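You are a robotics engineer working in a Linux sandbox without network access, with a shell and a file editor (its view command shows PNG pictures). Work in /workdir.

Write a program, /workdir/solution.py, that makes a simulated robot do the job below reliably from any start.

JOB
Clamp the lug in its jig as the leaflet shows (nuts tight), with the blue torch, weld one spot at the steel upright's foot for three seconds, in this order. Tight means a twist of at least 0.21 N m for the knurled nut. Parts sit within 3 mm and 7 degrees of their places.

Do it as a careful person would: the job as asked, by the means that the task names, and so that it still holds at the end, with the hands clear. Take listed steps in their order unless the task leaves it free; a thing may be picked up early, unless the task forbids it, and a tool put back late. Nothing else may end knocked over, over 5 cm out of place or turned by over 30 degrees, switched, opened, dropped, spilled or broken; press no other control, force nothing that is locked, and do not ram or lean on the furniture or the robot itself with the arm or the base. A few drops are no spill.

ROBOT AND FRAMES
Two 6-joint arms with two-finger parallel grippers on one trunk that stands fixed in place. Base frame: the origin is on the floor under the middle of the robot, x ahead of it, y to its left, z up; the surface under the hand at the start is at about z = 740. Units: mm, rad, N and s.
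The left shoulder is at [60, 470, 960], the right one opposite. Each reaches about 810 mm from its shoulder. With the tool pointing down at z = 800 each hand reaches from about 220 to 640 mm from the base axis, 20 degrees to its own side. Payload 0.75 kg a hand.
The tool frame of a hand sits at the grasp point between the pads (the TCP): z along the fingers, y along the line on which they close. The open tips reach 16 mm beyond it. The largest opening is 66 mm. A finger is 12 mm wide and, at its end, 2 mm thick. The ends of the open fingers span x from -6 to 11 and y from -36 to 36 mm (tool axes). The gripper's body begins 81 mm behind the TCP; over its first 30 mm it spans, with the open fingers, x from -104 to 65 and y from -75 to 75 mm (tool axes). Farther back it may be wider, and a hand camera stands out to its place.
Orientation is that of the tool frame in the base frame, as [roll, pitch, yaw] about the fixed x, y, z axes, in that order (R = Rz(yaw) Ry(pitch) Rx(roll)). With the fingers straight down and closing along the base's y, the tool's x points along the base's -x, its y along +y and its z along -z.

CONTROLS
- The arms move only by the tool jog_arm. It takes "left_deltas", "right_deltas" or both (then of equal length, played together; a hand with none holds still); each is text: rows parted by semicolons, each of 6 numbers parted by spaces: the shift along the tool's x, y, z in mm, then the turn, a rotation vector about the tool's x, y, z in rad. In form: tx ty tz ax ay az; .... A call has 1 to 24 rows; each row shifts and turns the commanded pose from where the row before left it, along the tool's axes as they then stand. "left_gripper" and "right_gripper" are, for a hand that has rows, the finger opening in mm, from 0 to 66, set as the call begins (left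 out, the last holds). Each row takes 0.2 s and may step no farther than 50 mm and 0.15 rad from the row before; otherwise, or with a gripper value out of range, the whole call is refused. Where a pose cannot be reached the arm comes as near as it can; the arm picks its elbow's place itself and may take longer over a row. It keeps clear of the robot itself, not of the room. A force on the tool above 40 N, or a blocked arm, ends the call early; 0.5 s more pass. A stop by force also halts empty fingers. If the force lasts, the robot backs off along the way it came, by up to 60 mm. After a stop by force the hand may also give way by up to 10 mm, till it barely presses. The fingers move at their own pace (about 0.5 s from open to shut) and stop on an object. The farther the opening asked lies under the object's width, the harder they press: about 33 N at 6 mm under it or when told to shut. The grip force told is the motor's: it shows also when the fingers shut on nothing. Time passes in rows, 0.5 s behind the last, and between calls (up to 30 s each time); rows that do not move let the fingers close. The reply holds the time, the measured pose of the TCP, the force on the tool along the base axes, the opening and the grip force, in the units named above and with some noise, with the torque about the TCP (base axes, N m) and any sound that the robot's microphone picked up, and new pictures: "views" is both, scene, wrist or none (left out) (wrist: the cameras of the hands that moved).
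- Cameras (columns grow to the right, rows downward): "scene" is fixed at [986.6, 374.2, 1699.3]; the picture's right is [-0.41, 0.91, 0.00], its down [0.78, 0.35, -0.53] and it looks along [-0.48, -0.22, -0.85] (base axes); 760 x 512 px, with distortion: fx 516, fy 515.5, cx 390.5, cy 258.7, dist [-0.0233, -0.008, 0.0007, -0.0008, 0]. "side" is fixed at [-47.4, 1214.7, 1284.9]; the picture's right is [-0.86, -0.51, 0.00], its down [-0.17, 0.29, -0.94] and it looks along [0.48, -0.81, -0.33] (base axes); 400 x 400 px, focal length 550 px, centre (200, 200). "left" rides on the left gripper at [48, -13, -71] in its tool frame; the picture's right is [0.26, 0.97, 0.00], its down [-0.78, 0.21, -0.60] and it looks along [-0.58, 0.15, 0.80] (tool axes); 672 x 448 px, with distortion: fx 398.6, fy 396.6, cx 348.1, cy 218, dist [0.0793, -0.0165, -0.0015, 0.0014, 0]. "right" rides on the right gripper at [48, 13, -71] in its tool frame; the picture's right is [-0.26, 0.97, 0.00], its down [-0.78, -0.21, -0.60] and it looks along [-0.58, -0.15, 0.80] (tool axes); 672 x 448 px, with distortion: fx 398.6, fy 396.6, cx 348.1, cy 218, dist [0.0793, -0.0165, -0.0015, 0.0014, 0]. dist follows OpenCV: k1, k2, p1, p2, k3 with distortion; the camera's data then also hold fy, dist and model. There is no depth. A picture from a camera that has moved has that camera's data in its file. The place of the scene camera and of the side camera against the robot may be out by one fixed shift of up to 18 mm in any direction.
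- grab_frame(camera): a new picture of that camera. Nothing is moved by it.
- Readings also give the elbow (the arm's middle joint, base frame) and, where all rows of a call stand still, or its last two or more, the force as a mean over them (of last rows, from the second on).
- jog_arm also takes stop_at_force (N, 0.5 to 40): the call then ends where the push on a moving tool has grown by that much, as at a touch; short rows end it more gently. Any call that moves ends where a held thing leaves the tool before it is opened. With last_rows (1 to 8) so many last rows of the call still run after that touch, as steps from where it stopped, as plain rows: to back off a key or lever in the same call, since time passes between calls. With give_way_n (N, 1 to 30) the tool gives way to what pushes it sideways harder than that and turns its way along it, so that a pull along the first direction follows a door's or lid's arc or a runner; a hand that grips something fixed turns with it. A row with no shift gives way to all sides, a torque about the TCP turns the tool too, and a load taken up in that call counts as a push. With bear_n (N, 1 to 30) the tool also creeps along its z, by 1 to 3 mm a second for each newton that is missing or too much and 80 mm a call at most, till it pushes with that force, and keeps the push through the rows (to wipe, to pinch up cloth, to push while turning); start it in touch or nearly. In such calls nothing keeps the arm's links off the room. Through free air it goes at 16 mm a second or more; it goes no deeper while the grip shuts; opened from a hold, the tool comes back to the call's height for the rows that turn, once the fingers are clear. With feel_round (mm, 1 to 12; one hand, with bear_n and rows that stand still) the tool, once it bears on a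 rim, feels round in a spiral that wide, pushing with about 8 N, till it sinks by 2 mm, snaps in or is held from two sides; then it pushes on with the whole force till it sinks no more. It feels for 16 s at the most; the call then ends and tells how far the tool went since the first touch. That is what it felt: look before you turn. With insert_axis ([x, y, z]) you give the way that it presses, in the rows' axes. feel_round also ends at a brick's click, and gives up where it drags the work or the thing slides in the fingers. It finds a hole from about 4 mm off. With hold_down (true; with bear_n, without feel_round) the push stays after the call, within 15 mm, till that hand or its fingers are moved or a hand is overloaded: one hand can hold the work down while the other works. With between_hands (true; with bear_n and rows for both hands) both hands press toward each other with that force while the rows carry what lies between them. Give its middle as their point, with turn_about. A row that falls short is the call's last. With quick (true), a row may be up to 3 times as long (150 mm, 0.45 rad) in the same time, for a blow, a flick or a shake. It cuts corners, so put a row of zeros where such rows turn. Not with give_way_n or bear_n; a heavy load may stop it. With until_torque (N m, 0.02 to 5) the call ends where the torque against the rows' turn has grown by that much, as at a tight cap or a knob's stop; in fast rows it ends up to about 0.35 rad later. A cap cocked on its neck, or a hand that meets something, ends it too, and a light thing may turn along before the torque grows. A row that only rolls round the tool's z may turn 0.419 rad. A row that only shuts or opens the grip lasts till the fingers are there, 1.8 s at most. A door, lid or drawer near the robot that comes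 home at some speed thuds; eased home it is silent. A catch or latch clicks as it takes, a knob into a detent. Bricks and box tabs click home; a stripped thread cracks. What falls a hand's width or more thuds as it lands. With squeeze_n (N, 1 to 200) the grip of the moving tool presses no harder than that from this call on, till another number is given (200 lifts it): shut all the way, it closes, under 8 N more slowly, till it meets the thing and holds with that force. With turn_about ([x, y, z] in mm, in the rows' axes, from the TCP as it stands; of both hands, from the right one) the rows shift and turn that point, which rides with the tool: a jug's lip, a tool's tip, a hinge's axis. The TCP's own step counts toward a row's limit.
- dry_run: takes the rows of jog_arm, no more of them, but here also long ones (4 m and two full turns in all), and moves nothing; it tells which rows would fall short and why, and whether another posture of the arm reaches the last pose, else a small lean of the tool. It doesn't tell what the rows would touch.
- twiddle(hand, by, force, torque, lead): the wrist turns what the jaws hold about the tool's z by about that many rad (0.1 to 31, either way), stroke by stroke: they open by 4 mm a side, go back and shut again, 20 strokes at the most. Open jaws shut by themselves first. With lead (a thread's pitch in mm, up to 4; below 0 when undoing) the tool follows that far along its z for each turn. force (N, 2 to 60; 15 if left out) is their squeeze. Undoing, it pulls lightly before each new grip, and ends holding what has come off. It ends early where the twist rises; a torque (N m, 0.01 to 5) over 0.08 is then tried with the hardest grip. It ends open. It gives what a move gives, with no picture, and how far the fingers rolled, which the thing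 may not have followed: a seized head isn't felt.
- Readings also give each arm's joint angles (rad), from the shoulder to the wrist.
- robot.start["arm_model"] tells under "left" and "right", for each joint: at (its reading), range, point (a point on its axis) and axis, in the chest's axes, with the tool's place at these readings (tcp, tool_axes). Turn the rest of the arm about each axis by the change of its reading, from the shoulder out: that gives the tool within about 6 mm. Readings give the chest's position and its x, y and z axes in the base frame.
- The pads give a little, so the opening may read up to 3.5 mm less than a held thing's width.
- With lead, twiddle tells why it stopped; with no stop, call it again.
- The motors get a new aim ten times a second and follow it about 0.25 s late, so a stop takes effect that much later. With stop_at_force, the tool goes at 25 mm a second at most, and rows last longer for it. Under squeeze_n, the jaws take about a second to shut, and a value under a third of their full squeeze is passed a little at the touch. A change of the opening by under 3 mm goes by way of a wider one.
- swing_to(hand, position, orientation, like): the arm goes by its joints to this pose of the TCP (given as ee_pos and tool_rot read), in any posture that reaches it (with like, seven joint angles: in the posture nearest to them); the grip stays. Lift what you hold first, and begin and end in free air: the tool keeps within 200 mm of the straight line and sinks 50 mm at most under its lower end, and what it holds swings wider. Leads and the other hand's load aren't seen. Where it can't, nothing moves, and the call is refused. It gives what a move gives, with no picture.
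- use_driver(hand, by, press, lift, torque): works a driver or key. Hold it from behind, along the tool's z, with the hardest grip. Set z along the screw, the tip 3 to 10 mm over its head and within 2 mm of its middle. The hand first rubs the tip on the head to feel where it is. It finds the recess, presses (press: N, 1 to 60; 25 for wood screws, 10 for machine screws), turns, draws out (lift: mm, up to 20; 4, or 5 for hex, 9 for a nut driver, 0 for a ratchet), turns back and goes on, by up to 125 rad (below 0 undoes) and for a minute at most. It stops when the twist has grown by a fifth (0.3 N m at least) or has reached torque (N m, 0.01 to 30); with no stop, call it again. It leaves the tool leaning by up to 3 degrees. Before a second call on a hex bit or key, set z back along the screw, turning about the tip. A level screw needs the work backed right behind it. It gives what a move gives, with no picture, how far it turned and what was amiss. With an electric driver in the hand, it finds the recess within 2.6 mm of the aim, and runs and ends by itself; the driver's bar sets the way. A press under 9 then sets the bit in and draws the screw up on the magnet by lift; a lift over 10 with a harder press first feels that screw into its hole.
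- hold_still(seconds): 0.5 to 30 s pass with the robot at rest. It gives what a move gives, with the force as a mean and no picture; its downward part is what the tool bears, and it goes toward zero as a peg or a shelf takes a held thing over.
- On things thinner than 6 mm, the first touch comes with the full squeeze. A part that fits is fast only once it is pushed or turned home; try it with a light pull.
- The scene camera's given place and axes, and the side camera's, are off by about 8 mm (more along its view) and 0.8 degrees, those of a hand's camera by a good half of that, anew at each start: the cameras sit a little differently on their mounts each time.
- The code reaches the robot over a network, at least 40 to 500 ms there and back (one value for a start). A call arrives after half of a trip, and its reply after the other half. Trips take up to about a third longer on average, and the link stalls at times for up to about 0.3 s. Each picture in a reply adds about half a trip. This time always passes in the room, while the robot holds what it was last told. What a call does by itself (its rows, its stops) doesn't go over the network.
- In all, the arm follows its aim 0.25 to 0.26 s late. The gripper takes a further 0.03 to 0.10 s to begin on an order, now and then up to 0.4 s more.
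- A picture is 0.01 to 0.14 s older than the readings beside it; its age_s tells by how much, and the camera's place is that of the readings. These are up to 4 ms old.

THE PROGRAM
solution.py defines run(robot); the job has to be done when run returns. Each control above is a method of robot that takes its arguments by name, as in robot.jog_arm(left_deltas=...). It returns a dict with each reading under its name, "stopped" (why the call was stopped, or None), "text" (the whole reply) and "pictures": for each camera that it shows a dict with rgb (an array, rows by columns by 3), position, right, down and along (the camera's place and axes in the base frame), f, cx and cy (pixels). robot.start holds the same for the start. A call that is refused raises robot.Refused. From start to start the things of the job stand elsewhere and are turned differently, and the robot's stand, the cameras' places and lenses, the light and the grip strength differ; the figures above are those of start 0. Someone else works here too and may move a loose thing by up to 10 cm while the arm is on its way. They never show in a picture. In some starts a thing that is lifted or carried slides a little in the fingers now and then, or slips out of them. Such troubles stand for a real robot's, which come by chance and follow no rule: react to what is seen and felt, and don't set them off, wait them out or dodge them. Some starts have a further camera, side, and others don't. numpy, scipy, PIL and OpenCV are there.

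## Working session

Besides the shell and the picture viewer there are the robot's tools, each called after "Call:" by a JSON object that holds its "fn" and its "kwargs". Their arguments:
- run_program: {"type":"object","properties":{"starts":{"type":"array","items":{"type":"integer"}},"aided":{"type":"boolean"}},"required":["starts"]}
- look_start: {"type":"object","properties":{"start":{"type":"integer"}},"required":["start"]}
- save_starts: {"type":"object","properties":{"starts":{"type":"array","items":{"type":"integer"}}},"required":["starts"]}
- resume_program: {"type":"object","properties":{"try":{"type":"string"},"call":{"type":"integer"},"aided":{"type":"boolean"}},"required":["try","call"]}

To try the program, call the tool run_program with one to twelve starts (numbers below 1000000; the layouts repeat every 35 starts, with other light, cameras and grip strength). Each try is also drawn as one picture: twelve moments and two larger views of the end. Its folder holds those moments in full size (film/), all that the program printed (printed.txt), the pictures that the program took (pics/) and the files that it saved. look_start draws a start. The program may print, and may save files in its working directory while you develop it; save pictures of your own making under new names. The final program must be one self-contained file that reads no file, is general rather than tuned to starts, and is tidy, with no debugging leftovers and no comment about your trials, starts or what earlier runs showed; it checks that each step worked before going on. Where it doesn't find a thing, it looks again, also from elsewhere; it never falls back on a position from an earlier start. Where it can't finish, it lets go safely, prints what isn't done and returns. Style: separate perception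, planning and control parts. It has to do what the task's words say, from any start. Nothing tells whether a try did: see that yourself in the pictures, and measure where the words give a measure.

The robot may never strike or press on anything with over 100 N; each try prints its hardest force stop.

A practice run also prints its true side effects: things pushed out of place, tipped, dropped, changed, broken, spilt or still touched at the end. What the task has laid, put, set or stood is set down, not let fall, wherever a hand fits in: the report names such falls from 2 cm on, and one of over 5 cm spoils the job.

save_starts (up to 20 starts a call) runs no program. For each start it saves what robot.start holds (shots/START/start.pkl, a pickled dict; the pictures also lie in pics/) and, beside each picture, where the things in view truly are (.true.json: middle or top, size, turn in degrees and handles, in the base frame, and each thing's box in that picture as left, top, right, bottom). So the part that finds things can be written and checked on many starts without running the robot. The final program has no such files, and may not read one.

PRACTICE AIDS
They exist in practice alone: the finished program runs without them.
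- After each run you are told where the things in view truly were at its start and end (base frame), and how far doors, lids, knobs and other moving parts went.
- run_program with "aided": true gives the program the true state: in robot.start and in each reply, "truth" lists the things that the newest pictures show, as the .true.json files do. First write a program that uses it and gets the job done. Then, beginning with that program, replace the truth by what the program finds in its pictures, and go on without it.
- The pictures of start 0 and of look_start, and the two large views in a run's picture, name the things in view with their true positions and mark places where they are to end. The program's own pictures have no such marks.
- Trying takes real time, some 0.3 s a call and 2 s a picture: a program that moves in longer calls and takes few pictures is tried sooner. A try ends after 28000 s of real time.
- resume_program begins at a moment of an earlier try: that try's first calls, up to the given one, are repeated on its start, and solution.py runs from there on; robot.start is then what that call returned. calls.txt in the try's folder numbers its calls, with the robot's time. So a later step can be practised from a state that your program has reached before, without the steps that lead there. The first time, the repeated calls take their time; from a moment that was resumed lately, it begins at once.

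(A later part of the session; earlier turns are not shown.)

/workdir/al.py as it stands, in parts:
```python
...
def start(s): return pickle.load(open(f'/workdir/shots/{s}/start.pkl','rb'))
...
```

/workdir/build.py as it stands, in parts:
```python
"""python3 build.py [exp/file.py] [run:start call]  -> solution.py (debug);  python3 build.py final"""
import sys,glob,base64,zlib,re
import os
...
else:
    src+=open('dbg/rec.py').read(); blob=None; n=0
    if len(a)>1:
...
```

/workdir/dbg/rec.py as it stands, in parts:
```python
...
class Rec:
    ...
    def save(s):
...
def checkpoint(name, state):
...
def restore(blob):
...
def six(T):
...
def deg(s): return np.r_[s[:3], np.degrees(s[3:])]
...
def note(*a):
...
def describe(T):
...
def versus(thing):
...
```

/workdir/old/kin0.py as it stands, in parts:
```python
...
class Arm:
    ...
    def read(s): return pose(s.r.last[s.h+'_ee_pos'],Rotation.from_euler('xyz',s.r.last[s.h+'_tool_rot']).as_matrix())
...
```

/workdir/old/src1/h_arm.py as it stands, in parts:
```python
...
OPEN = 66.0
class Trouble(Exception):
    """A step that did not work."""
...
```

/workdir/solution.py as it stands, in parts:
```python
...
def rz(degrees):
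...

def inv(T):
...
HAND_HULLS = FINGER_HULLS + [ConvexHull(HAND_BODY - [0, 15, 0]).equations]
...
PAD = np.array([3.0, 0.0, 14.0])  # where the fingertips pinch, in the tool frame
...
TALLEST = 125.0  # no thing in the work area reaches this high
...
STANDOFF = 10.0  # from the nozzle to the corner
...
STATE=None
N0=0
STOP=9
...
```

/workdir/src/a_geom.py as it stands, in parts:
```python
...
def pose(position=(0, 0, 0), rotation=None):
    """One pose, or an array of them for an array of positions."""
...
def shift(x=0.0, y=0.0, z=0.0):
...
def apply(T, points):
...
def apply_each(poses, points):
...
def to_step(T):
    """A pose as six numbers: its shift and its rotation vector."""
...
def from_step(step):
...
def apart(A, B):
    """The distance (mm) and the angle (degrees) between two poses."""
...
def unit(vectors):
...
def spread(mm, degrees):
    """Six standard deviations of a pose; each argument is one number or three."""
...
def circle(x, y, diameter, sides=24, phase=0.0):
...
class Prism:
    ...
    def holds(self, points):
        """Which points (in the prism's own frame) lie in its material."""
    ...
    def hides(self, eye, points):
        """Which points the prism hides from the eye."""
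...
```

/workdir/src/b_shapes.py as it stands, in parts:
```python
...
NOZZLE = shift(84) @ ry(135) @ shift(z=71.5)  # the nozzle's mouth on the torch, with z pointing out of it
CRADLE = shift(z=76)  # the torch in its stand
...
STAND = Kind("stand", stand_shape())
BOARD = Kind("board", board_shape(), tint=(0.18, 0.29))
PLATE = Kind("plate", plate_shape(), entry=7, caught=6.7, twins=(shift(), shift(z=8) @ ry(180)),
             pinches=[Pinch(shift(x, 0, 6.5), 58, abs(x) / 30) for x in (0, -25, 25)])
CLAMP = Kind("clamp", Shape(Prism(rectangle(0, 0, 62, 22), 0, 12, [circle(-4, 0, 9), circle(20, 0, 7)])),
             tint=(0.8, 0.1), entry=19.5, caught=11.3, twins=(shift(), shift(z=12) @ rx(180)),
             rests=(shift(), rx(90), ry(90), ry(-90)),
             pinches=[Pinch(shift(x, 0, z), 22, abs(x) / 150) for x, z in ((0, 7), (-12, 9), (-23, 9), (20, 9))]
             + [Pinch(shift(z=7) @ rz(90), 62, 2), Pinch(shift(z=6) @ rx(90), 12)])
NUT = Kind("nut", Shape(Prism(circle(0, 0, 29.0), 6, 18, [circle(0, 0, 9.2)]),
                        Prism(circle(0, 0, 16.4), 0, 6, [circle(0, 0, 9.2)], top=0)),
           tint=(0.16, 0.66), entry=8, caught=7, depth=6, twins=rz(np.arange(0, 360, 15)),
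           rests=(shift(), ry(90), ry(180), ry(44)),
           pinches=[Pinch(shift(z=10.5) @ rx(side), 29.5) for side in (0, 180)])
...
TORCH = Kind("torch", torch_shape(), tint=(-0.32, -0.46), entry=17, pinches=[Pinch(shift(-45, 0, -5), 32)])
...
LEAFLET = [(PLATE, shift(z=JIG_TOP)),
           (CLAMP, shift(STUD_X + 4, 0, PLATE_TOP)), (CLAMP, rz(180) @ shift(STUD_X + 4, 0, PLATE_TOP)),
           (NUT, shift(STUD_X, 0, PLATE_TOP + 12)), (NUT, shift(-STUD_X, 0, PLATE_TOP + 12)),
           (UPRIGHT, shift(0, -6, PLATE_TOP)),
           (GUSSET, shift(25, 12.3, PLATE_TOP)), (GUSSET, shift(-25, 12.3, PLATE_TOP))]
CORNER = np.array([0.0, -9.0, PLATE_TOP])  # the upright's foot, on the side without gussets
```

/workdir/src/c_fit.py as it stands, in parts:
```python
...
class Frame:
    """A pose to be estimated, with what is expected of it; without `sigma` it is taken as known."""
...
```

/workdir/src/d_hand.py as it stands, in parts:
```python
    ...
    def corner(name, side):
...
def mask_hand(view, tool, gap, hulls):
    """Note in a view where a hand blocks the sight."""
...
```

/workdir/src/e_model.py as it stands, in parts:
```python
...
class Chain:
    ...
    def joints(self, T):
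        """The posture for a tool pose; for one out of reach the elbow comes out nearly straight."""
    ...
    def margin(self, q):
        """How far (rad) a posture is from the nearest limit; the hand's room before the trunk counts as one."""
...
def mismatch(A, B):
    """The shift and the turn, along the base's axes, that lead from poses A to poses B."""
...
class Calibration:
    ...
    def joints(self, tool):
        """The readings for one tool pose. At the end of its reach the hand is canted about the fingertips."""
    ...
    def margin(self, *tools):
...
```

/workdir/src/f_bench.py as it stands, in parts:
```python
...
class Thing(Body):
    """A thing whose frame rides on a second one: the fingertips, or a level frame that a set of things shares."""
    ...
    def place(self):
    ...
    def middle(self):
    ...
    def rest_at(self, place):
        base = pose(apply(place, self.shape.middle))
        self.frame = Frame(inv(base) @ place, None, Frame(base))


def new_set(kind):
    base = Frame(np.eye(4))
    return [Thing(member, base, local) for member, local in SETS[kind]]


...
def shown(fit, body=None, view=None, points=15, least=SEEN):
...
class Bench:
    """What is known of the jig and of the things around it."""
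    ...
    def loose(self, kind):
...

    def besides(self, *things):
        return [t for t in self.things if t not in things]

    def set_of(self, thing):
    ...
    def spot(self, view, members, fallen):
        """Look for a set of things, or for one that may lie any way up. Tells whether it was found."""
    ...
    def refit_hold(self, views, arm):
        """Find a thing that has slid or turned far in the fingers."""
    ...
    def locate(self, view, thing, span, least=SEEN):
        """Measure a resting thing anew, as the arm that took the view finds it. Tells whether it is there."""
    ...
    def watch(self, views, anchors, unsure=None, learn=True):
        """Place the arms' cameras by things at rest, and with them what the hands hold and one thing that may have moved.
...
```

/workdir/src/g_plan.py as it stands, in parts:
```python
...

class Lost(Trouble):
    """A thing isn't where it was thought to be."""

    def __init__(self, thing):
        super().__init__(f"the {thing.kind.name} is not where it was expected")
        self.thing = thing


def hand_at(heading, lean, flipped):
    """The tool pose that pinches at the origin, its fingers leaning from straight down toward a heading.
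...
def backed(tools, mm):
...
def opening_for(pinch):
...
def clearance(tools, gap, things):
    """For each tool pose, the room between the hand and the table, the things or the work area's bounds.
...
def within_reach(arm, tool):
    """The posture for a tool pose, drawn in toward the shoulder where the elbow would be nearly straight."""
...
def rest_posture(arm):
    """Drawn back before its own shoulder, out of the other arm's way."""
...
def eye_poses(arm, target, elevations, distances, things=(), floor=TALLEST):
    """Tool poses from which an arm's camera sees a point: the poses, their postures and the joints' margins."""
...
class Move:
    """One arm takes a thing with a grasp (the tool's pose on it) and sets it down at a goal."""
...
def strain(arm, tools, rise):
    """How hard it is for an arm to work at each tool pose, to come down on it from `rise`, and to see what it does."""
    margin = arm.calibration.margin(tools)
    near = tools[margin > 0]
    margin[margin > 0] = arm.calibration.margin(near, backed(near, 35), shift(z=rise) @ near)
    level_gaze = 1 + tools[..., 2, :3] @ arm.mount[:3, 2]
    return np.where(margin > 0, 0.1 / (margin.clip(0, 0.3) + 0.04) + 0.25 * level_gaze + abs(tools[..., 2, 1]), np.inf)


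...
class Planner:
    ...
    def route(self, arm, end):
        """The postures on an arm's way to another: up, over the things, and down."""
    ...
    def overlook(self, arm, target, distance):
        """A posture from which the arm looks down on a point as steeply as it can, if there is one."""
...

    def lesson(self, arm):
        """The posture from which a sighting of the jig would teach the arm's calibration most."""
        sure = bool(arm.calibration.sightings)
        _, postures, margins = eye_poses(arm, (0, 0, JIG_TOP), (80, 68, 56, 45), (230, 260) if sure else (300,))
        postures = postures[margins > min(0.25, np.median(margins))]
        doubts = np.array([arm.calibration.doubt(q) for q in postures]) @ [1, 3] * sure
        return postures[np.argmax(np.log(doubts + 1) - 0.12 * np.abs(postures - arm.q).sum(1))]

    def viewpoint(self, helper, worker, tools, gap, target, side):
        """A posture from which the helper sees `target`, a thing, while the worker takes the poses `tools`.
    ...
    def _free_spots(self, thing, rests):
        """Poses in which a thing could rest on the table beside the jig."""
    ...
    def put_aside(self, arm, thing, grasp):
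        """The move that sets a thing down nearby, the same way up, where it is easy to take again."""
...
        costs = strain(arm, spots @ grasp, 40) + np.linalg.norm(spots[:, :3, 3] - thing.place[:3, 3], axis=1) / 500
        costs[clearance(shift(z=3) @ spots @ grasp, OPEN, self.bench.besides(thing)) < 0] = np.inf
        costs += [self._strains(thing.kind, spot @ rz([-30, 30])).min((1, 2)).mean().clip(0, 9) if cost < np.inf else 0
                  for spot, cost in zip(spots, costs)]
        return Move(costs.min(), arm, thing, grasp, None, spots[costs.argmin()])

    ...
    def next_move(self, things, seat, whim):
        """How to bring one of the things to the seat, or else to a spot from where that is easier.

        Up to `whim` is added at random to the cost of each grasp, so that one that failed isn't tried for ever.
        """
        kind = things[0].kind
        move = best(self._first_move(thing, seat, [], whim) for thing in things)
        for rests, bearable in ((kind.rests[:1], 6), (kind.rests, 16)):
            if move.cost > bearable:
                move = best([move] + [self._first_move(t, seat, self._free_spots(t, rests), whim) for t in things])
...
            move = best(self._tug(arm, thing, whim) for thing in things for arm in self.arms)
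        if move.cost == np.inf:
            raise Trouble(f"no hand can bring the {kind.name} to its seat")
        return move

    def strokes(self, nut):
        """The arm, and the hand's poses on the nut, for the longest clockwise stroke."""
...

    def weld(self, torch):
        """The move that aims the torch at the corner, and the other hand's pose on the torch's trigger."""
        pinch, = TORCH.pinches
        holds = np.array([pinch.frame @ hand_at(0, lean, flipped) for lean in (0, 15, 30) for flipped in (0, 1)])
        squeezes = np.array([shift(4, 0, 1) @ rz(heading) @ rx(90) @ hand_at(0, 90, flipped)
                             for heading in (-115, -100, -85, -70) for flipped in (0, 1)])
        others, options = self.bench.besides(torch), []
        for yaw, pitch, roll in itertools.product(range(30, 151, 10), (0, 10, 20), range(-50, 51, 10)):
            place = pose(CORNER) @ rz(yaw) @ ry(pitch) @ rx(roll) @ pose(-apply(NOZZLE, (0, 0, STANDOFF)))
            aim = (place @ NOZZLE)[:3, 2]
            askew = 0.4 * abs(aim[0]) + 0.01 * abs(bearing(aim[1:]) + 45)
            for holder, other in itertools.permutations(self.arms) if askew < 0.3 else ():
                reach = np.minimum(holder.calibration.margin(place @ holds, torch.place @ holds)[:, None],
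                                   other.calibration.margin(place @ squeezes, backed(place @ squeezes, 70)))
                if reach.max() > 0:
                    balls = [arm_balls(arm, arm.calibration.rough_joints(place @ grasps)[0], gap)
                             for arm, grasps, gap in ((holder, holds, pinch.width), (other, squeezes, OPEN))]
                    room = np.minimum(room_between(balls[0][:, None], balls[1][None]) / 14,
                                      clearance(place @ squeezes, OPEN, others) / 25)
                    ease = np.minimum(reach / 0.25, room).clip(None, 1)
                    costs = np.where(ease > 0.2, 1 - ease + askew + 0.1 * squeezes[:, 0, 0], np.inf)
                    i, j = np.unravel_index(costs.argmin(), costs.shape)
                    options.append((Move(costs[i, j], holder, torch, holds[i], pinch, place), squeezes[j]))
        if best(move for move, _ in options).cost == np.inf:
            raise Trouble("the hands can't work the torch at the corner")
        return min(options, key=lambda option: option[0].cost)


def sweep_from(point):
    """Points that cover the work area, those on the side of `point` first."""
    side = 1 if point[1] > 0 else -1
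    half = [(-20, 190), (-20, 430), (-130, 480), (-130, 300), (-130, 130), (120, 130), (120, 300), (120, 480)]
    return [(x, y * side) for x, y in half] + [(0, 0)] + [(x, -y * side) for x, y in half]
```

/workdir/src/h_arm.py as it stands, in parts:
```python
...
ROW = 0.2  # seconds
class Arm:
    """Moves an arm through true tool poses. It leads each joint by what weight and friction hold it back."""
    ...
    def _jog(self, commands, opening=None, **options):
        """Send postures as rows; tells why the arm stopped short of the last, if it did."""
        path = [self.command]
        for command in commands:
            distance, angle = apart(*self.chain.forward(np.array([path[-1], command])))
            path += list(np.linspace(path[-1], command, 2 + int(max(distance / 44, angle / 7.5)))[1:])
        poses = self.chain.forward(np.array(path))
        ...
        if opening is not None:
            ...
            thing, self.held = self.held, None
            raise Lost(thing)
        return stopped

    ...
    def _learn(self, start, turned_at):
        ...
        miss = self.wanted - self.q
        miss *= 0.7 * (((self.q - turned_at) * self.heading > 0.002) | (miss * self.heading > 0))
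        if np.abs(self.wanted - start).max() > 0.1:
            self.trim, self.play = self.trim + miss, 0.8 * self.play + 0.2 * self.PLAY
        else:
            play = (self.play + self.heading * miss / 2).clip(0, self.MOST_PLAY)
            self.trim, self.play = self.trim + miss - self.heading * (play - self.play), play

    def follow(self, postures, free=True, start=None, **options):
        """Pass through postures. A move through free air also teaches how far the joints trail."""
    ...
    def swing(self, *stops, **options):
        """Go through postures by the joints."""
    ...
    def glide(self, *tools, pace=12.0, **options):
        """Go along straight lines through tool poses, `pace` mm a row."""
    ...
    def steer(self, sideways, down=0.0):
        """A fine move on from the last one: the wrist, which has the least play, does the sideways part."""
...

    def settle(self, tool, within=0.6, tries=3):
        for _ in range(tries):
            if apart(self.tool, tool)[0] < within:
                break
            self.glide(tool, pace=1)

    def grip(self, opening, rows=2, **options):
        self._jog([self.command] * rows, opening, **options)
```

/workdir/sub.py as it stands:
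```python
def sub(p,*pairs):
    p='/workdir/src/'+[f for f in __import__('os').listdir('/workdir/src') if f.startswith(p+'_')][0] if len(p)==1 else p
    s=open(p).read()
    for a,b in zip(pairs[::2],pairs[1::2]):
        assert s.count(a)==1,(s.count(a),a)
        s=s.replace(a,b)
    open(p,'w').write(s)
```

```bash
cd /workdir; cat > src/j_job.py <<'E'

# ======================================================================================
# Control: the job
# ======================================================================================

HARD = 200  # a squeeze that leaves the grip its whole strength
TIGHT = 0.21  # N m
WELD_SECONDS = 3.3  # with a margin for a gripper that begins late


class Job:
    def __init__(self, robot):
        self.arms = [Arm(robot, "left"), Arm(robot, "right")]
        self.bench = Bench()
        self.planner = Planner(self.bench, self.arms)
        self.at_work = None  # the thing that a hand last went for
        self.welded = False

    def other(self, arm):
        return self.arms[arm is self.arms[0]]

    def travel(self, arm, posture, **options):
        arm.swing(*self.planner.route(arm, posture), **options)

    def rest(self, arm):
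        if np.abs(arm.wanted - rest_posture(arm))[:5].max() > 0.05:
            self.travel(arm, rest_posture(arm))

    def views(self, *arms):
        views = {arm: arm.view() for arm in arms}
        for arm, view in views.items():
            other = self.other(arm)
            if apart(arm.tool, other.tool)[0] < 350:
                mask_hand(view, other.tool, other.gap, HAND_HULLS)
        return views

    def look_from(self, arm, posture):
        self.rest(self.other(arm))
        self.travel(arm, posture, opening=OPEN)
        return arm.view()

    # ---- Looking around

    def find_jig(self):
        """Put the world's origin under the jig."""
        for point, arm in itertools.product([(20, -20, 0), (20, -160, 0), (20, 120, 0), (120, 0, 0)], self.arms[::-1]):
            posture = self.planner.overlook(arm, np.array(point), 370)
            tool = None if posture is None else self.bench.find_jig(self.look_from(arm, posture))
            if tool is not None:
                offset = (arm.tool - tool)[:3, 3] * [1, 1, 0]
                for each in self.arms:
                    each.calibration.origin += offset
                return
        raise Trouble("the jig was not found")

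    def calibrate(self, arm):
        for _ in range(10):
            self.bench.watch({arm: self.look_from(arm, self.planner.lesson(arm))}, [self.bench.jig])
            if len(arm.calibration.sightings) == 5:
                note("terms", np.degrees(arm.calibration.terms[:8]), arm.calibration.terms[8:], arm.mount[:3, 3])  #DBG
                return
        raise Trouble(f"the {arm.hand} camera does not make out the jig")

    def examine(self, thing):
        """Look at a thing from three sides. Tells whether it is about where it was thought to be."""
        arm = self.arms[bool(thing.middle[1] + self.arms[0].calibration.origin[1] < 0)]
        views = [self.look_from(arm, posture) for posture in self.planner.around(arm, thing)]
        return bool(views) and self.bench.examine(views, thing)

    def search(self, sets, points, fallen=False):
        """Look down on points, one after the other, till each set of things is found."""
        self.bench.things, self.bench.surveyed = self.bench.besides(*sum(sets, [])), False
        for distance, (x, y) in itertools.product((250, 300) if fallen else (330, 260), points):
            arm = self.arms[bool(y < 0)]
            posture = self.planner.overlook(arm, np.array([x, y, 0]), distance)
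            if posture is not None:
                view = self.look_from(arm, posture)
                for members in list(sets):
                    if self.bench.spot(view, members, fallen) and (not fallen or self.examine(members[0])):
                        self.bench.things += members
                        sets.remove(members)
                if not sets:
                    return
        raise Trouble("not found: " + ", ".join(members[0].kind.name for members in sets))

    def survey(self):
        self.find_jig()
        for arm, side, kinds in ((self.arms[1], -1, (TORCH, NUT, NUT)), (self.arms[0], 1, (BOARD, CLAMP, CLAMP))):
            self.calibrate(arm)
            self.search([new_set(kind) for kind in kinds], sweep(side))
        self.bench.surveyed = True

    def find_again(self, thing):
        """Find out where a thing is now and how it lies, and where the board is if it stood on that."""
        company = [other for other in self.bench.set_of(thing) if other is not thing]
        if company and company[0].kind is BOARD:
            self.search([company], sweep_from(company[0].middle))
        thing.rest_at(thing.place)
        points = sweep_from(thing.middle)
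        if not self.examine(thing):
            self.search([[thing]], points, fallen=True)
        self.bench.surveyed = True

    # ---- Taking and setting down

    def take(self, move):
        arm, thing, kind = move.arm, move.thing, move.thing.kind
        self.at_work, planned = thing, thing.place
        view = self.look_from(arm, within_reach(arm, shift(z=30) @ backed(planned @ move.grasp, 70)))
        if not self.bench.locate(view, thing, 12) or apart(planned, thing.place)[1] > 25:
            raise Trouble(f"the {kind.name} has moved")
        arm.glide(backed(thing.place @ move.grasp, 35))
        if not self.bench.locate(arm.view(), thing, 4) or apart(planned, thing.place)[1] > 25:
            raise Trouble(f"the {kind.name} has moved")
        tool = thing.place @ move.grasp
        arm.glide(backed(tool, 22), pace=4, opening=opening_for(move.pinch) if move.pinch else OPEN)
        arm.settle(backed(tool, 16), 1.2)
        arm.glide(backed(tool, 3), pace=3)
        arm.settle(tool, 0.8)
        miss = to_step(inv(arm.tool @ pose(PAD)) @ tool @ pose(PAD))
        arm.grip(0, squeeze_n=HARD)
        note("gripped", arm.gap, deg(miss))  #DBG
        if not (0.8 * move.pinch.width - 2.5 < arm.gap < move.pinch.width + 2.5 if move.pinch else arm.gap > 8):
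            raise Trouble(f"the fingers missed the {kind.name}")
        arm.held, arm.held_gap = thing, arm.gap
        arm.hold = pose(PAD) @ from_step(miss * [1, 0, 1, 0, 1, 0]) @ inv(move.grasp @ pose(PAD))
        arm.glide(shift(z=kind.entry + 16) @ tool, pace=3, free=False)

    def sight(self, arms, anchors, learn=True):
        """Look at what the first arm holds. Gives the tool's pose on it, as that arm has to be told it here."""
        arm, thing, views = arms[0], arms[0].held, self.views(*arms)
        if not shown(self.bench.watch(views, anchors, learn=learn), thing, least=0.52):
            self.bench.refit_hold(views, arm)
            if not shown(self.bench.watch(views, anchors, learn=False), thing, least=0.4):
                raise Trouble(f"the {thing.kind.name} does not show in the fingers")
        seen = pose(thing.place[:3, 3], (arm.tool @ arm.hold)[:3, :3])
        return inv(seen) @ arm.tool

    def bring(self, move, above, watched):
        """Carry what the arm holds to above its goal, and get the other arm to look on. Gives the arms that look."""
        arm, helper, kind = move.arm, self.other(move.arm), move.thing.kind
        tool = move.goal @ inv(arm.hold)
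        self.travel(arm, within_reach(arm, shift(z=above + 45) @ tool))
        arm.glide(shift(z=above) @ tool, pace=8)
        if watched:
            posture = self.planner.viewpoint(helper, arm, [tool, arm.tool, backed(tool, 35)], OPEN,
                                             Thing(kind, Frame(shift(z=kind.entry) @ move.goal)), tool[:3, 1])
            if posture is not None:
                self.travel(helper, posture, opening=OPEN)
                return [arm, helper]
        return [arm]

    def sink(self, arms, anchors, goal, entry, depth):
        """Steer the held thing down by sight till it is at `depth` or gets no farther. Gives its offset then."""
        arm, waits, pressed, expected = arms[0], 0, 0.0, np.inf
        for _ in range(14):
            self.sight(arms, anchors, learn=False)
            offset = (arm.held.place - goal)[:3, 3]
            sideways, height = -offset[:2].clip(-3, 3), offset[2]
            pressed = max(0.0, pressed + height - expected) if height < entry + 1.5 else 0.0
            note("      SINK", deg(mismatch(goal, arm.held.place)), "pressed %.1f" % pressed, waits, "q1 %.3f" % arm.q[1])  #DBG
            if height < depth + 0.6 or pressed > 5:
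                break
            if height > entry + 4:
                down = height - entry - 2.5
            elif height > entry + 0.5 and np.linalg.norm(sideways) > (0.55 if entry else 3) and waits < 3:
                down, waits = 0.0, waits + 1
            else:
                down = min(4.5 if height > entry - 2 else 7, height - depth + 1.5, 7.5 - pressed)
            arm.steer(0.8 * sideways, down)
            expected = height - down
        return offset

    def lower(self, arms, anchors, goal, entry=0.0, caught=2.5, depth=0.0):
        """Bring the held thing down onto its goal, which meets it at `entry` and guides it from `caught` on."""
        arm = arms[0]
        for aim in np.vstack([np.zeros((2, 2)), circle(0, 0, 1.2, 4)]):
            for height in (entry + 14, entry + 8):
                tool = goal @ self.sight(arms, anchors)
                if clearance(shift(z=caught) @ tool, arm.gap, self.bench.besides(arm.held)) < -2:
                    raise Trouble(f"the {arm.held.kind.name} has slid too far in the fingers")
                arm.glide(shift(z=height) @ tool, pace=3)
            x, y, z = self.sink(arms, anchors, shift(*aim) @ goal, entry, depth)
            if z < caught and np.hypot(x, y) < (1.9 if entry else 5):
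                return
            arm.glide(shift(z=entry + 26 - z) @ arm.tool, pace=3, free=False)
        raise Trouble(f"the {arm.held.kind.name} does not go down onto its place")

    def lay_down(self, move):
        """Set the held thing down on the table: by sight if it is held squarely."""
        arm, thing = move.arm, move.thing
        arms = self.bring(move, 25, False)
        if move.pinch:
            self.lower(arms, self.bench.fixed, move.goal)
        else:
            arm.glide(shift(z=-1) @ move.goal @ inv(arm.hold), pace=2, free=False)
        arm.let_go()
        thing.rest_at(move.goal)
        if not self.bench.locate(arm.view(), thing, 8, SURE):
            self.find_again(thing)

    def insert(self, move):
        """Put the held thing on its seat, let go, and see that it rests there."""
        arm, thing, kind = move.arm, move.thing, move.thing.kind
        arms = self.bring(move, kind.entry + 25, True)
        self.lower(arms, self.bench.fixed, move.goal, kind.entry, kind.caught, kind.depth)
        x, y, z = thing.place[:3, 3]
        if kind is NUT:
            self.rest(self.other(arm))
            self.start_thread(arm, shift(x, y, z))
            arms = [arm]
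        arm.let_go()
        thing.rest_at(pose((x, y, z if kind is NUT else move.goal[2, 3]), move.goal[:3, :3]))
        fit = self.bench.watch(self.views(*arms), self.bench.fixed, thing)
        note("SET", kind.name, thing.sits_on(move.goal), deg(mismatch(move.goal, thing.place)))  #DBG
        if not (shown(fit, thing) and thing.sits_on(move.goal)):
            raise Trouble(f"the {kind.name} does not rest on its seat")
        self.rest(self.other(arm))

    def install(self, kind, seat, whim):
        """Take one step toward having a part of this kind fixed on the seat. Tells whether it is."""
        for thing in self.bench.loose(kind):
            if thing.sits_on(seat):
                if kind is NUT:
                    checkpoint("on_stud", self)  #DBG
                    self.screw_down(thing, seat)
                self.bench.fix(thing, seat)
                return True
        move = self.planner.next_move(self.bench.loose(kind), seat, whim)
        note("MOVE", kind.name, move.arm.hand, "final" if move.final else six(move.goal), "%.1f" % move.cost, "pinch", move.pinch and kind.pinches.index(move.pinch), describe(move.thing.place @ move.grasp), "->", describe(move.goal @ move.grasp))  #DBG
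        self.take(move)
        checkpoint("taken", self)  #DBG
        (self.insert if move.final else self.lay_down)(move)
        return False

    # ---- The nuts

    def start_thread(self, arm, axis):
        """Turn a nut that has just been put on its stud as far as the hand gets."""
        tools = axis @ shift(z=-1.5) @ rz(-np.arange(0, 121, 6)) @ inv(axis) @ arm.tool
        room = clearance(tools, opening_for(NUT.pinches[0]), self.bench.besides(arm.held))
        good = (arm.calibration.margin(tools) > 0.04) & (room > 1)
        count = np.argmin(np.r_[True, good[1:], False])
        arm.follow([arm.calibration.joints(tool) for tool in tools[:count]], free=False)
        note("started", 6 * count, arm.gap, arm.force, arm.moment)  #DBG

    def nut_height(self, arm, nut):
        x, y, _ = nut.place[:3, 3]
        if not shown(self.bench.watch(self.views(arm), self.bench.fixed, nut), nut):
            raise Trouble("the nut does not show on its stud")
        nut.rest_at(shift(x, y, nut.place[2, 3]))
        return nut.place[2, 3]

    @staticmethod
    def stroke(arm, nut, grasps, squeeze):
        """Take the hand round the nut and, open, back again. Gives the twist (N m) that it read at the far end."""
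        opening = opening_for(NUT.pinches[0])
        arm.settle(nut.place @ grasps[0], 1.5)
        postures = [arm.calibration.joints(nut.place @ grasp) for grasp in grasps]
        if squeeze:
            arm.follow(postures[:1] * 3 + postures, free=False, opening=0, squeeze_n=squeeze)
        else:
            arm.follow(postures)
        twist, gap = (arm.moment + np.cross(arm.force, arm.tool[:3, :3] @ PAD) / 1000)[2], arm.gap
        note("stroke %s at %.2f twist %.2f gap %.1f" % (squeeze, nut.place[2, 3] - 40, twist, arm.gap), arm.force, "err", deg(mismatch(nut.place @ grasps[-1], arm.tool)), versus(nut))  #DBG
        arm.follow(postures[-1:] * 2 + postures[::-1], opening=opening)
        if gap < NUT.pinches[0].width - 6:
            raise Trouble("the fingers slipped off the nut")
        return twist

    def screw_down(self, nut, seat):
        """Run a nut down with long, light strokes, then tighten it with short, hard ones."""
        self.at_work = nut
        nut.rest_at(shift(*seat[:2, 3], nut.place[2, 3]))
        arm, grasps = self.planner.strokes(nut)
        note("STROKES", arm.hand, len(grasps), describe(grasps[0]), describe(grasps[-1]))  #DBG
        self.rest(self.other(arm))
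        self.travel(arm, within_reach(arm, shift(z=45) @ nut.place @ grasps[0]), opening=opening_for(NUT.pinches[0]))
        arm.glide(shift(z=22) @ nut.place @ grasps[0], pace=6)
        self.nut_height(arm, nut)
        arm.glide(nut.place @ grasps[0], pace=3)
        for _ in range(500 // len(grasps)):
            if self.nut_height(arm, nut) < seat[2, 3] + 0.5:
                break
            self.stroke(arm, nut, grasps, 12)
        checkpoint("run_down", self)  #DBG
        grasps = grasps[max(0, len(grasps) // 2 - 3):][:6]
        idle, firm = np.mean([self.stroke(arm, nut, grasps, 0) for _ in range(3)]), 0
        for _ in range(30):
            self.nut_height(arm, nut)  #DBG
            firm += self.stroke(arm, nut, grasps, HARD) - idle > TIGHT
            if firm == 6:
                arm.let_go()
                return
        raise Trouble("the nut does not get tight")

    # ---- The weld

    def aim(self, arms, goal):
        """Bring the torch to its pose at the corner."""
        arm = arms[0]
        for height in (10, 3, 0, 0, 0):
            grasp = self.sight(arms, self.bench.fixed)
            note("nozzle", apply(arm.held.place, NOZZLE[:3, 3]) - CORNER)  #DBG
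            if apart(arm.held.place @ NOZZLE, goal @ NOZZLE)[0] < 2:
                break
            arm.glide(shift(z=height) @ goal @ grasp, pace=2)

    @staticmethod
    def squeeze_trigger(arm):
        """Hold the trigger down for the weld's time. The fingers shut and open equally late after their orders."""
        arm.grip(50, rows=1)
        before = arm.time
        arm.grip(50, rows=1)
        began, overhead = arm.time, min(arm.time - before - ROW, 1.2)
        try:
            arm.grip(0, rows=2, squeeze_n=HARD)
            down = "click" in arm.heard or -3 < arm.gap - TORCH.pinches[0].width < 3.5
            note("trigger", arm.time - began, arm.gap, arm.heard)  #DBG
            if down:
                arm.grip(0, rows=max(1, round((began + WELD_SECONDS - arm.time - overhead) / ROW)))
            note("held", arm.time - began)  #DBG
        finally:
            arm.grip(OPEN, rows=1)
        return down

    def tack(self, move, squeeze):
        """Weld the spot: one hand holds the torch at the corner, and the other squeezes its trigger."""
        arm, other, torch = move.arm, self.other(move.arm), move.thing
        self.bring(move, 25, False)
        self.travel(other, within_reach(other, backed(move.goal @ squeeze, 110)), opening=OPEN)
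        try:
            self.aim([arm, other], move.goal)
            for distance in (45, 0):
                other.glide(backed(torch.place @ squeeze, distance), pace=6)
                self.sight([arm, other], self.bench.fixed)
            other.settle(torch.place @ squeeze, 1)
            note("nozzle", apply(arm.held.place, NOZZLE[:3, 3]) - CORNER)  #DBG
            checkpoint("aimed", self)  #DBG
            if abs(np.linalg.norm((torch.place @ NOZZLE)[:3, 3] - CORNER) - STANDOFF) > 5:
                raise Trouble("the nozzle is not at the corner")
            self.welded = self.squeeze_trigger(other)
            if not self.welded:
                raise Trouble("the trigger did not go down")
            self.sight([arm, other], self.bench.fixed); note("nozzle", apply(arm.held.place, NOZZLE[:3, 3]) - CORNER)  #DBG
        finally:
            other.glide(backed(other.tool, 70), free=False)
            other.swing(within_reach(other, backed(other.tool, 40)))
            self.rest(other)
        arm.glide(shift(0, -20, 40) @ arm.tool)

    def hang_up(self, arm):
        """Put the torch back in its stand."""
        torch, (stand,) = arm.held, self.bench.loose(STAND)
        move = Move(0, arm, torch, goal=stand.place @ CRADLE)
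        try:
            self.lower(self.bring(move, 45, False), [stand], move.goal)
        finally:
            if arm.held and apart(torch.place, move.goal)[0] < 60:
                arm.glide(shift(z=-2) @ move.goal @ inv(arm.hold), pace=2, free=False)
                arm.let_go()
        torch.rest_at(move.goal)
        if not self.bench.locate(arm.view(), torch, 5):
            raise Trouble("the torch does not rest in its stand")

    def weld(self, whim):
        """Take one step toward the spot being welded and the torch being back. Tells whether they are."""
        (torch,), (stand,) = self.bench.loose(TORCH), self.bench.loose(STAND)
        if not self.welded:
            move, squeeze = self.planner.weld(torch, whim)
            note("WELD", round(move.cost, 2), six(move.goal), (move.goal @ NOZZLE)[:3, 2])  #DBG
            self.take(move)
            self.tack(move, squeeze)
        elif max(apart(torch.place, stand.place @ CRADLE)) < 20:
            return True
        else:
            move = self.planner.next_move([torch], stand.place @ CRADLE, whim)
            self.take(move)
        self.hang_up(move.arm)
        return False

    # ---- The whole

    def free_hands(self):
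        """Get the empty hands clear of the things, and set down what a hand still holds."""
        for arm in sorted(self.arms, key=lambda arm: arm.held is not None):
            arm.anchor()
            if arm.held:
                arm.swing(within_reach(arm, shift(z=35) @ arm.tool), free=False)
                if arm.held.kind is TORCH:
                    self.hang_up(arm)
                else:
                    self.lay_down(self.planner.put_aside(arm, arm.held, inv(arm.hold)))
            elif arm.tool[2, 3] < TALLEST:
                arm.let_go()
            self.rest(arm)

    def persist(self, step):
        """Repeat a step till it tells that it is done. After a trouble, clear up and look what is where."""
        self.at_work, troubles, upset = None, [], False
        for _ in range(24):
            try:
                if upset:
                    self.free_hands()
                    if self.at_work:
                        self.find_again(self.at_work)
                    self.at_work, upset = None, False
                    checkpoint("recovered", self)  #DBG
                if step(whim=0.3 * len(troubles)):
                    return
            except Trouble as trouble:
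                note("TROUBLE", trouble); checkpoint("trouble", self)  #DBG
                troubles.append(str(trouble))
                upset = True
                if troubles.count(str(trouble)) > 4 or len(troubles) > 9:
                    raise
        raise Trouble("the attempts lead nowhere")

    def steps(self):
        """The job's steps in their order, each with its name."""
        fitting = [(f"tighten a {kind.name}" if kind is NUT else f"seat a {kind.name}",
                    functools.partial(self.install, kind, seat)) for kind, seat in LEAFLET]
        return fitting + [("weld the spot and put the torch back", self.weld)]
E
cat > src/z_run.py <<'E'


def run(robot):
    job = Job(robot)
    steps = job.steps()
    try:
        job.survey()
        while steps:
            job.persist(steps[0][1])
            steps.pop(0)
    except (Trouble, robot.Refused) as trouble:
        print(f"Stopped: {trouble}. Not done: {'; '.join(name for name, _ in steps)}.")
    finally:
        with contextlib.suppress(Trouble, robot.Refused):
            job.free_hands()
E
cat > exp/main.py <<'E'

def run(robot):
    global JIG_AT
    r=Rec(robot,N0)
    try:
        if STATE: job=restore(STATE); JIG_AT=job.jig_at
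        else:
            job=Job(r); to=[t for t in r.start.get('truth',[]) if t['name']=='blue torch']
            JIG_AT=job.jig_at=np.array([round((to[0]['centre'][0]-465)/50)*50+445,round(to[0]['centre'][1],-1)+280,740]) if to else None
            job.survey(); checkpoint('survey',job)
        if 'trouble' in STATE_NAME:
            job.free_hands(); job.find_again(job.at_work); checkpoint('recovered',job)
        for name,step in job.steps()[len(job.bench.fixed)-1:STOP]:
            job.persist(step); checkpoint(name.split()[-1],job)
        if STOP>8: job.free_hands(); print('ALL DONE')
    except Exception: traceback.print_exc(file=sys.stdout)
    finally: r.save(); print('\n'*1500+' '*600)
E
python3 - <<'E'
from sub import sub
sub('build.py',"blob=None; n=0","blob=None; n=0; f=''","N0={n}\\n","N0={n}\\nSTATE_NAME={f!r}\\n")
sub('g','''class Lost(Trouble):
    """A thing isn't where it was thought to be."""

    def __init__(self, thing):
        super().__init__(f"the {thing.kind.name} is not where it was expected")
        self.thing = thing


''','',
"(margin.clip(0, 0.3) + 0.04)","(margin.clip(0, 0.3) + 0.02)",
"if move.cost == np.inf and kind is not PLATE:","if move.cost == np.inf and kind is CLAMP:",
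"        spots = self._free_spots(thing, [thing.place])\n",
"""        rests = [rest @ twin for rest in thing.kind.rests for twin in thing.kind.twins]
        spots = self._free_spots(thing, [max(rests, key=lambda rest: rest[2, :3] @ thing.place[2, :3])])[:600]
""",
"    def weld(self, torch):","    def weld(self, torch, whim):",
"Move(costs[i, j], holder","Move(costs[i, j] + CHANCE.uniform(0, whim), holder",
'''    def lesson(self, arm):''','''    def around(self, arm, thing):
        """Three postures from which the arm sees a thing from different sides, the steepest last."""
        tools, postures, _ = eye_poses(arm, thing.middle, (80, 60, 42), (170, 210, 260), self.bench.things, 50)
        if not len(tools):
            return []
        cameras = apply_each(tools, arm.mount[None, :3, 3])[:, 0]
        hidden = [any(t.hides(camera, thing.middle[None]) for t in self.bench.besides(thing)) for camera in cameras]
        ways, costs = unit(cameras - thing.middle), np.linalg.norm(cameras - thing.middle, axis=1) / 400 + hidden
        chosen = [np.argmin(costs - ways[:, 2])]
        for _ in range(2):
            chosen.append(np.argmin(costs + (ways @ ways[chosen].T).max(1)))
        return postures[chosen[::-1]]

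    def lesson(self, arm):''',
'''def sweep_from(point):
    """Points that cover the work area, those on the side of `point` first."""
    side = 1 if point[1] > 0 else -1
''','''def sweep(side):
    """Points that cover the work area, those on one side (the sign of y) first."""
''',
'''[(x, -y * side) for x, y in half]
''','''[(x, -y * side) for x, y in half]


def sweep_from(point):
    """A point, others around it, and then the whole work area."""
    return [point[:2], *circle(*point[:2], 150, 4), *sorted(sweep(1), key=lambda xy: np.linalg.norm(xy - point[:2]))]
''')
sub('f','''        self.frame = Frame(inv(base) @ place, None, Frame(base))
''','''        self.frame = Frame(inv(base) @ place, None, Frame(base))

    def sits_on(self, seat):
        """Whether it is in its place on the jig; a nut may still be at the top of its stud."""
        limits = spread([2, 2, 7.5], [5, 5, 8]) if self.kind is NUT else spread([2, 2, 1.6], 5)
        return any(np.all(abs(to_step(inv(seat) @ self.place @ twin)) < limits) for twin in self.kind.twins)
''','''    def besides(self, *things):''','''    def fix(self, thing, seat):
        thing.rest_at(shift(*(thing.place - seat)[:2, 3].clip(-0.3, 0.3)) @ seat)
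        self.fixed.append(thing)

    def besides(self, *things):''')
s=open('src/h_arm.py').read().replace('_anchor','anchor'); open('src/h_arm.py','w').write(s)
sub('h','''raise Lost(thing)''','''raise Trouble(f"the {thing.kind.name} slipped out of the fingers")''',
'''        miss *= 0.7 * (((self.q - turned_at) * self.heading > 0.002) | (miss * self.heading > 0))
''','''        miss *= 0.7 * (((self.q - turned_at) * self.heading > 0.002) | (miss * self.heading > 0))
        stretch = 1 + np.cos(self.q[2])
        effect = np.array([[2 * stretch, stretch], [stretch, 1]])  # misses of shoulder and elbow that cancel count less
        miss[1:3] = np.linalg.solve(effect + 0.2 * np.eye(2), effect @ miss[1:3])
''',
'''    def settle(self, tool, within=0.6, tries=3):
        for _ in range(tries):
            if apart(self.tool, tool)[0] < within:
''','''    def settle(self, tool, within):
        for leniency in (1, 1, 1.2, 1.5, 2, 2.5):
            if apart(self.tool @ pose(PAD), tool @ pose(PAD))[0] < within * leniency:
''',
'''        self._jog([self.command] * rows, opening, **options)
''','''        self._jog([self.command] * rows, opening, **options)

    def let_go(self):
        self.held = None
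        self.grip(self.gap + 14)
        away = backed(self.tool, 35)
        self.glide(away if self.calibration.margin(away) > -0.1 else shift(z=15) @ self.tool, pace=5, free=False)
        self.grip(OPEN, rows=1)
''')
E
python3 build.py exp/main.py
```

```text
2141 lines
```

Call:
{"fn": "run_program", "kwargs": {"starts": [34,14], "aided": true}}

```text
start 34: the program ran to its end; ended at 2597 s after 1276 calls; force stops 0; side effects: none; picture: runs/020_start34/film.png
truly, at the start (base frame, mm): slotted plate middle [339.0, 407.0, 764.0], turned -89.0 degrees; steel upright middle [433.0, 469.0, 785.0], turned 1.0 degrees; gusset middle [435.0, 409.0, 771.0], turned -89.0 degrees; strap clamp middle [374.0, 238.0, 746.0], turned -45.0 degrees; gusset middle [436.0, 349.0, 771.0], turned -89.0 degrees; strap clamp middle [383.0, 158.0, 746.0], turned 111.0 degrees; knurled nut middle [366.0, -111.0, 749.0], turned 141.0 degrees; knurled nut middle [321.0, -212.0, 749.0], turned -9.0 degrees; blue torch middle [465.0, -261.0, 796.0], turned -90.0 degrees; blue torch trigger middle [465.0, -260.0, 835.0], slid to -0.0 (shut 0.0, open 5.0); slotted board middle [389.0, 408.0, 750.0], turned -89.0 degrees; leaflet middle [729.0, 332.0, 873.0], turned -102.0 degrees
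truly, at the end (base frame, mm): slotted plate middle [445.0, 20.0, 764.0], turned 0.0 degrees; steel upright middle [457.0, 16.0, 803.0], turned 170.0 degrees; gusset middle [470.0, 33.0, 782.0], turned 1.0 degrees; strap clamp middle [369.0, 20.0, 774.0], turned -180.0 degrees; gusset middle [419.0, 33.0, 782.0], turned 0.0 degrees; strap clamp middle [522.0, 20.0, 774.0], turned 3.0 degrees; knurled nut middle [518.0, 20.0, 789.0], turned 64.0 degrees; knurled nut middle [372.0, 20.0, 789.0], turned 178.0 degrees; blue torch middle [465.0, -262.0, 796.0], turned -90.0 degrees; slotted board middle [391.0, 409.0, 750.0], turned -88.0 degrees; blue torch trigger middle [465.0, -262.0, 835.0], slid to -0.0 (shut 0.0, open 5.0); blue torch hose middle [617.0, -413.0, 756.0]
truly, parts that move: blue torch trigger slides from 0 (shut) to 5 (open) mm: -0 at the start, -0 to 5.1 on the way, -0 at the end; tack welder switch turns from 0 (shut) to 90 (open) degrees: 90 at the start, 90 to 90 on the way, 90 at the end
12 -0.24 89.86] slip [ 0.23 0.01 -0.05 -0. 0.2 0.04] TRUE [  20. -282.   57.] -90.0 1
1268       SINK [ 0.07 0.39 0.52 0.08 -0.16 -0.14] pressed 1.4 0 q1 0.666
1273 locate torch [ 19.07 -282.38 76.79 -0.23 -0.2 89.86] moved [ 0.08 -1.37 -0.37 -0.02 -0.21 -0.14] 0.87 213 0.87 213 TRUE [  20. -282.   56.] -90.0 0
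== checkpoint back call 1273 t=2876
ALL DONE
calls 1276 pics 395 wait 2646 total 2879

start 14: the program ran to its end; ended at 2230 s after 1242 calls; force stops 0; side effects: none; picture: runs/020_start14/film.png
truly, at the start (base frame, mm): slotted plate middle [446.0, 432.0, 764.0], turned -109.0 degrees; steel upright middle [555.0, 457.0, 785.0], turned -19.0 degrees; gusset middle [536.0, 401.0, 771.0], turned -109.0 degrees; strap clamp middle [463.0, 240.0, 746.0], turned -41.0 degrees; gusset middle [517.0, 344.0, 771.0], turned -109.0 degrees; strap clamp middle [492.0, 136.0, 746.0], turned 154.0 degrees; knurled nut middle [450.0, -121.0, 749.0], turned -2.0 degrees; knurled nut middle [453.0, -272.0, 749.0], turned 162.0 degrees; blue torch middle [565.0, -261.0, 796.0], turned -90.0 degrees; slotted board middle [493.0, 416.0, 750.0], turned -109.0 degrees; blue torch trigger middle [565.0, -260.0, 835.0], slid to -0.0 (shut 0.0, open 5.0)
truly, at the end (base frame, mm): slotted plate middle [545.0, 20.0, 764.0], turned 0.0 degrees; steel upright middle [546.0, 14.0, 796.0], turned 0.0 degrees; gusset middle [520.0, 33.0, 782.0], turned 0.0 degrees; strap clamp middle [622.0, 20.0, 774.0], turned 3.0 degrees; gusset middle [570.0, 33.0, 782.0], turned 0.0 degrees; strap clamp middle [468.0, 20.0, 774.0], turned -178.0 degrees; knurled nut middle [618.0, 20.0, 789.0], turned -50.0 degrees; knurled nut middle [472.0, 20.0, 789.0], turned 59.0 degrees; blue torch middle [566.0, -265.0, 796.0], turned -90.0 degrees; slotted board middle [493.0, 417.0, 750.0], turned -109.0 degrees; blue torch trigger middle [566.0, -265.0, 835.0], slid to -0.0 (shut 0.0, open 5.0)
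truly, parts that move: blue torch trigger slides from 0 (shut) to 5 (open) mm: -0 at the start, -0 to 5.1 on the way, -0 at the end; tack welder switch turns from 0 (shut) to 90 (open) degrees: 90 at the start, 90 to 90 on the way, 90 at the end
 -1.01 88.29] slip [-0.04 0.02 0.04 -0.02 -0.01 -0.06] TRUE [  21. -285.   56.] -91.0 1
1231       SINK [ 1.46 2.55 1.08 0.28 -0.87 -1.5 ] pressed 5.2 0 q1 0.916
1236 locate torch [ 21.58 -281.63 78.32 -0.7 -0.03 89.28] moved [ 1.5 0.05 -0.23 -0.18 -0.07 -0.51] 0.71 136 0.71 136 TRUE [  21. -285.   56.] -90.0 0
== checkpoint back call 1236 t=2441
ALL DONE
calls 1242 pics 393 wait 2206 total 2447
```

```bash
cd /workdir; cat pr; grep -h "MOVE\|TROUBLE\|SET\|STOP\|STROKES\|checkpoint [^tor]\|HEARD\|nozzle\|trigger\|held\|WELD\|gripped" runs/020_start34/printed.txt | cut -c1-200
```

```text
#!/bin/bash
# pr 012:4 [from [to]]
d=runs/$(echo $1 | sed 's/:/_start/'); d=$(ls -d $d ${d}_* 2>/dev/null | head -1)
grep -v '^ *$' $d/printed.txt | grep -v '^ *~*^*$' | awk -v a=${2:-0} -v b=${3:-99999} '{ if ($1 ~ /^[0-9]+$/) n=$1; if (n>=a && n<=b) print }' | tr -d "'" | sed 's/  */ /g; s/\[ /[/g; s/ \]/]/g' | cut -c1-${W:-200}
== checkpoint survey call 30 t=62
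30 MOVE plate left final 2.4 pinch 0 head -89 lean 35 camz 0.6 -> head 0 lean 35 camz 0.6
39 gripped 57.6 [ 0.3 0.59 0.18 -0.35 0.22 -0.14]
71 SET plate True [ 0.22 -0.43 -0.19 0.28 -0.04 0.04]
== checkpoint plate call 72 t=143
72 MOVE clamp left final 3.0 pinch 1 head 111 lean 28 camz 0.5 -> head 0 lean 28 camz 0.5
84 gripped 21.6 [ 0.65 0.41 0.89 -0.23 -0.22 0.26]
125 SET clamp True [-0.44 -0.07 -0.09 -0.02 0.07 0.5 ]
== checkpoint clamp call 126 t=236
126 MOVE clamp left final 2.5 pinch 0 head 135 lean 20 camz 0.3 -> head -0 lean 20 camz 0.3
136 gripped 21.6 [-0.33 -0.49 0.1 0.11 -0.12 0.09]
172 SET clamp True [ 1.04 -0.31 -0.03 -0.12 -0.1 0.05]
== checkpoint clamp call 173 t=329
173 MOVE nut left final 2.5 pinch 0 head -43 lean 35 camz 0.6 -> head -30 lean 35 camz 0.6
183 gripped 29.2 [0.21 0.31 0.01 0.02 0.03 0.04]
210 SET nut True [-0.49 -0.55 4.21 0.72 0.2 0. ]
210 STROKES left 20 head 12 lean 35 camz -0.6 head -102 lean 35 camz -0.6
391 TROUBLE the nut does not get tight
403 STROKES left 20 head 12 lean 35 camz -0.6 head -102 lean 35 camz -0.6
535 TROUBLE the nut does not get tight
547 STROKES left 20 head 12 lean 35 camz -0.6 head -102 lean 35 camz -0.6
676 TROUBLE the nut does not get tight
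688 STROKES left 20 head 12 lean 35 camz -0.6 head -102 lean 35 camz -0.6
== checkpoint nut call 817 t=1815
817 MOVE nut right final 2.5 pinch 0 head 123 lean 28 camz 0.5 -> head 30 lean 28 camz 0.5
828 gripped 28.4 [-0.11 0.41 -0.5 -0.06 -0.15 0.34]
852 SET nut True [ 0.64 0.05 3.56 0.6 -0.78 -0. ]
852 STROKES left 25 head -42 lean 0 camz -0.0 head 174 lean 0 camz -0.0
== checkpoint nut call 1034 t=2279
1034 MOVE upright left final 2.5 pinch 0 head -179 lean 28 camz 0.5 -> head -0 lean 28 camz 0.5
1047 gripped 5.8 [-0.47 -0.33 0.12 -0.01 -0.16 0.09]
1077 SET upright True [-0.09 -0.22 -0.8 0.03 -0.05 0.51]
== checkpoint upright call 1078 t=2376
1078 MOVE gusset left final 2.5 pinch 0 head -178 lean 20 camz 0.3 -> head -90 lean 20 camz 0.3
1089 gripped 5.0 [-0.07 -0.78 0.12 0.07 -0.11 0.01]
1130 SET gusset True [ 0.09 0.6 -0.85 -0.04 -0.72 1.6 ]
== checkpoint gusset call 1131 t=2511
1131 MOVE gusset left final 2.5 pinch 0 head -179 lean 20 camz 0.3 -> head -90 lean 20 camz 0.3
1145 gripped 5.0 [-0.41 -0.58 -0.89 0.28 -0.05 -0.09]
1204 SET gusset True [-0.6 1.37 -0.22 1.41 -3.95 -1.95]
== checkpoint gusset call 1205 t=2711
1205 WELD -0.08 [ -40.45 -136.69 101.74 21.91 24.41 55.82] [-0.01 0.69 -0.73]
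1219 gripped 31.7 [ 0.74 -0.02 -0.59 0.05 0.18 0.39]
1227 nozzle [ 0.51 -10.81 26.8 ]
1230 nozzle [-0. -8.65 16.09]
1233 nozzle [-0.37 -6.68 10.64]
1236 nozzle [-1.13 -6.09 7.67]
1245 nozzle [-3.58 -7.82 7.58]
== checkpoint aimed call 1245 t=2811
1248 HEARD click
1248 trigger 1.7999999999997272 34.2 click
1249 held 3.400000000000091
1252 nozzle [-5.36 -7.1 7.14]
== checkpoint back call 1273 t=2876
```

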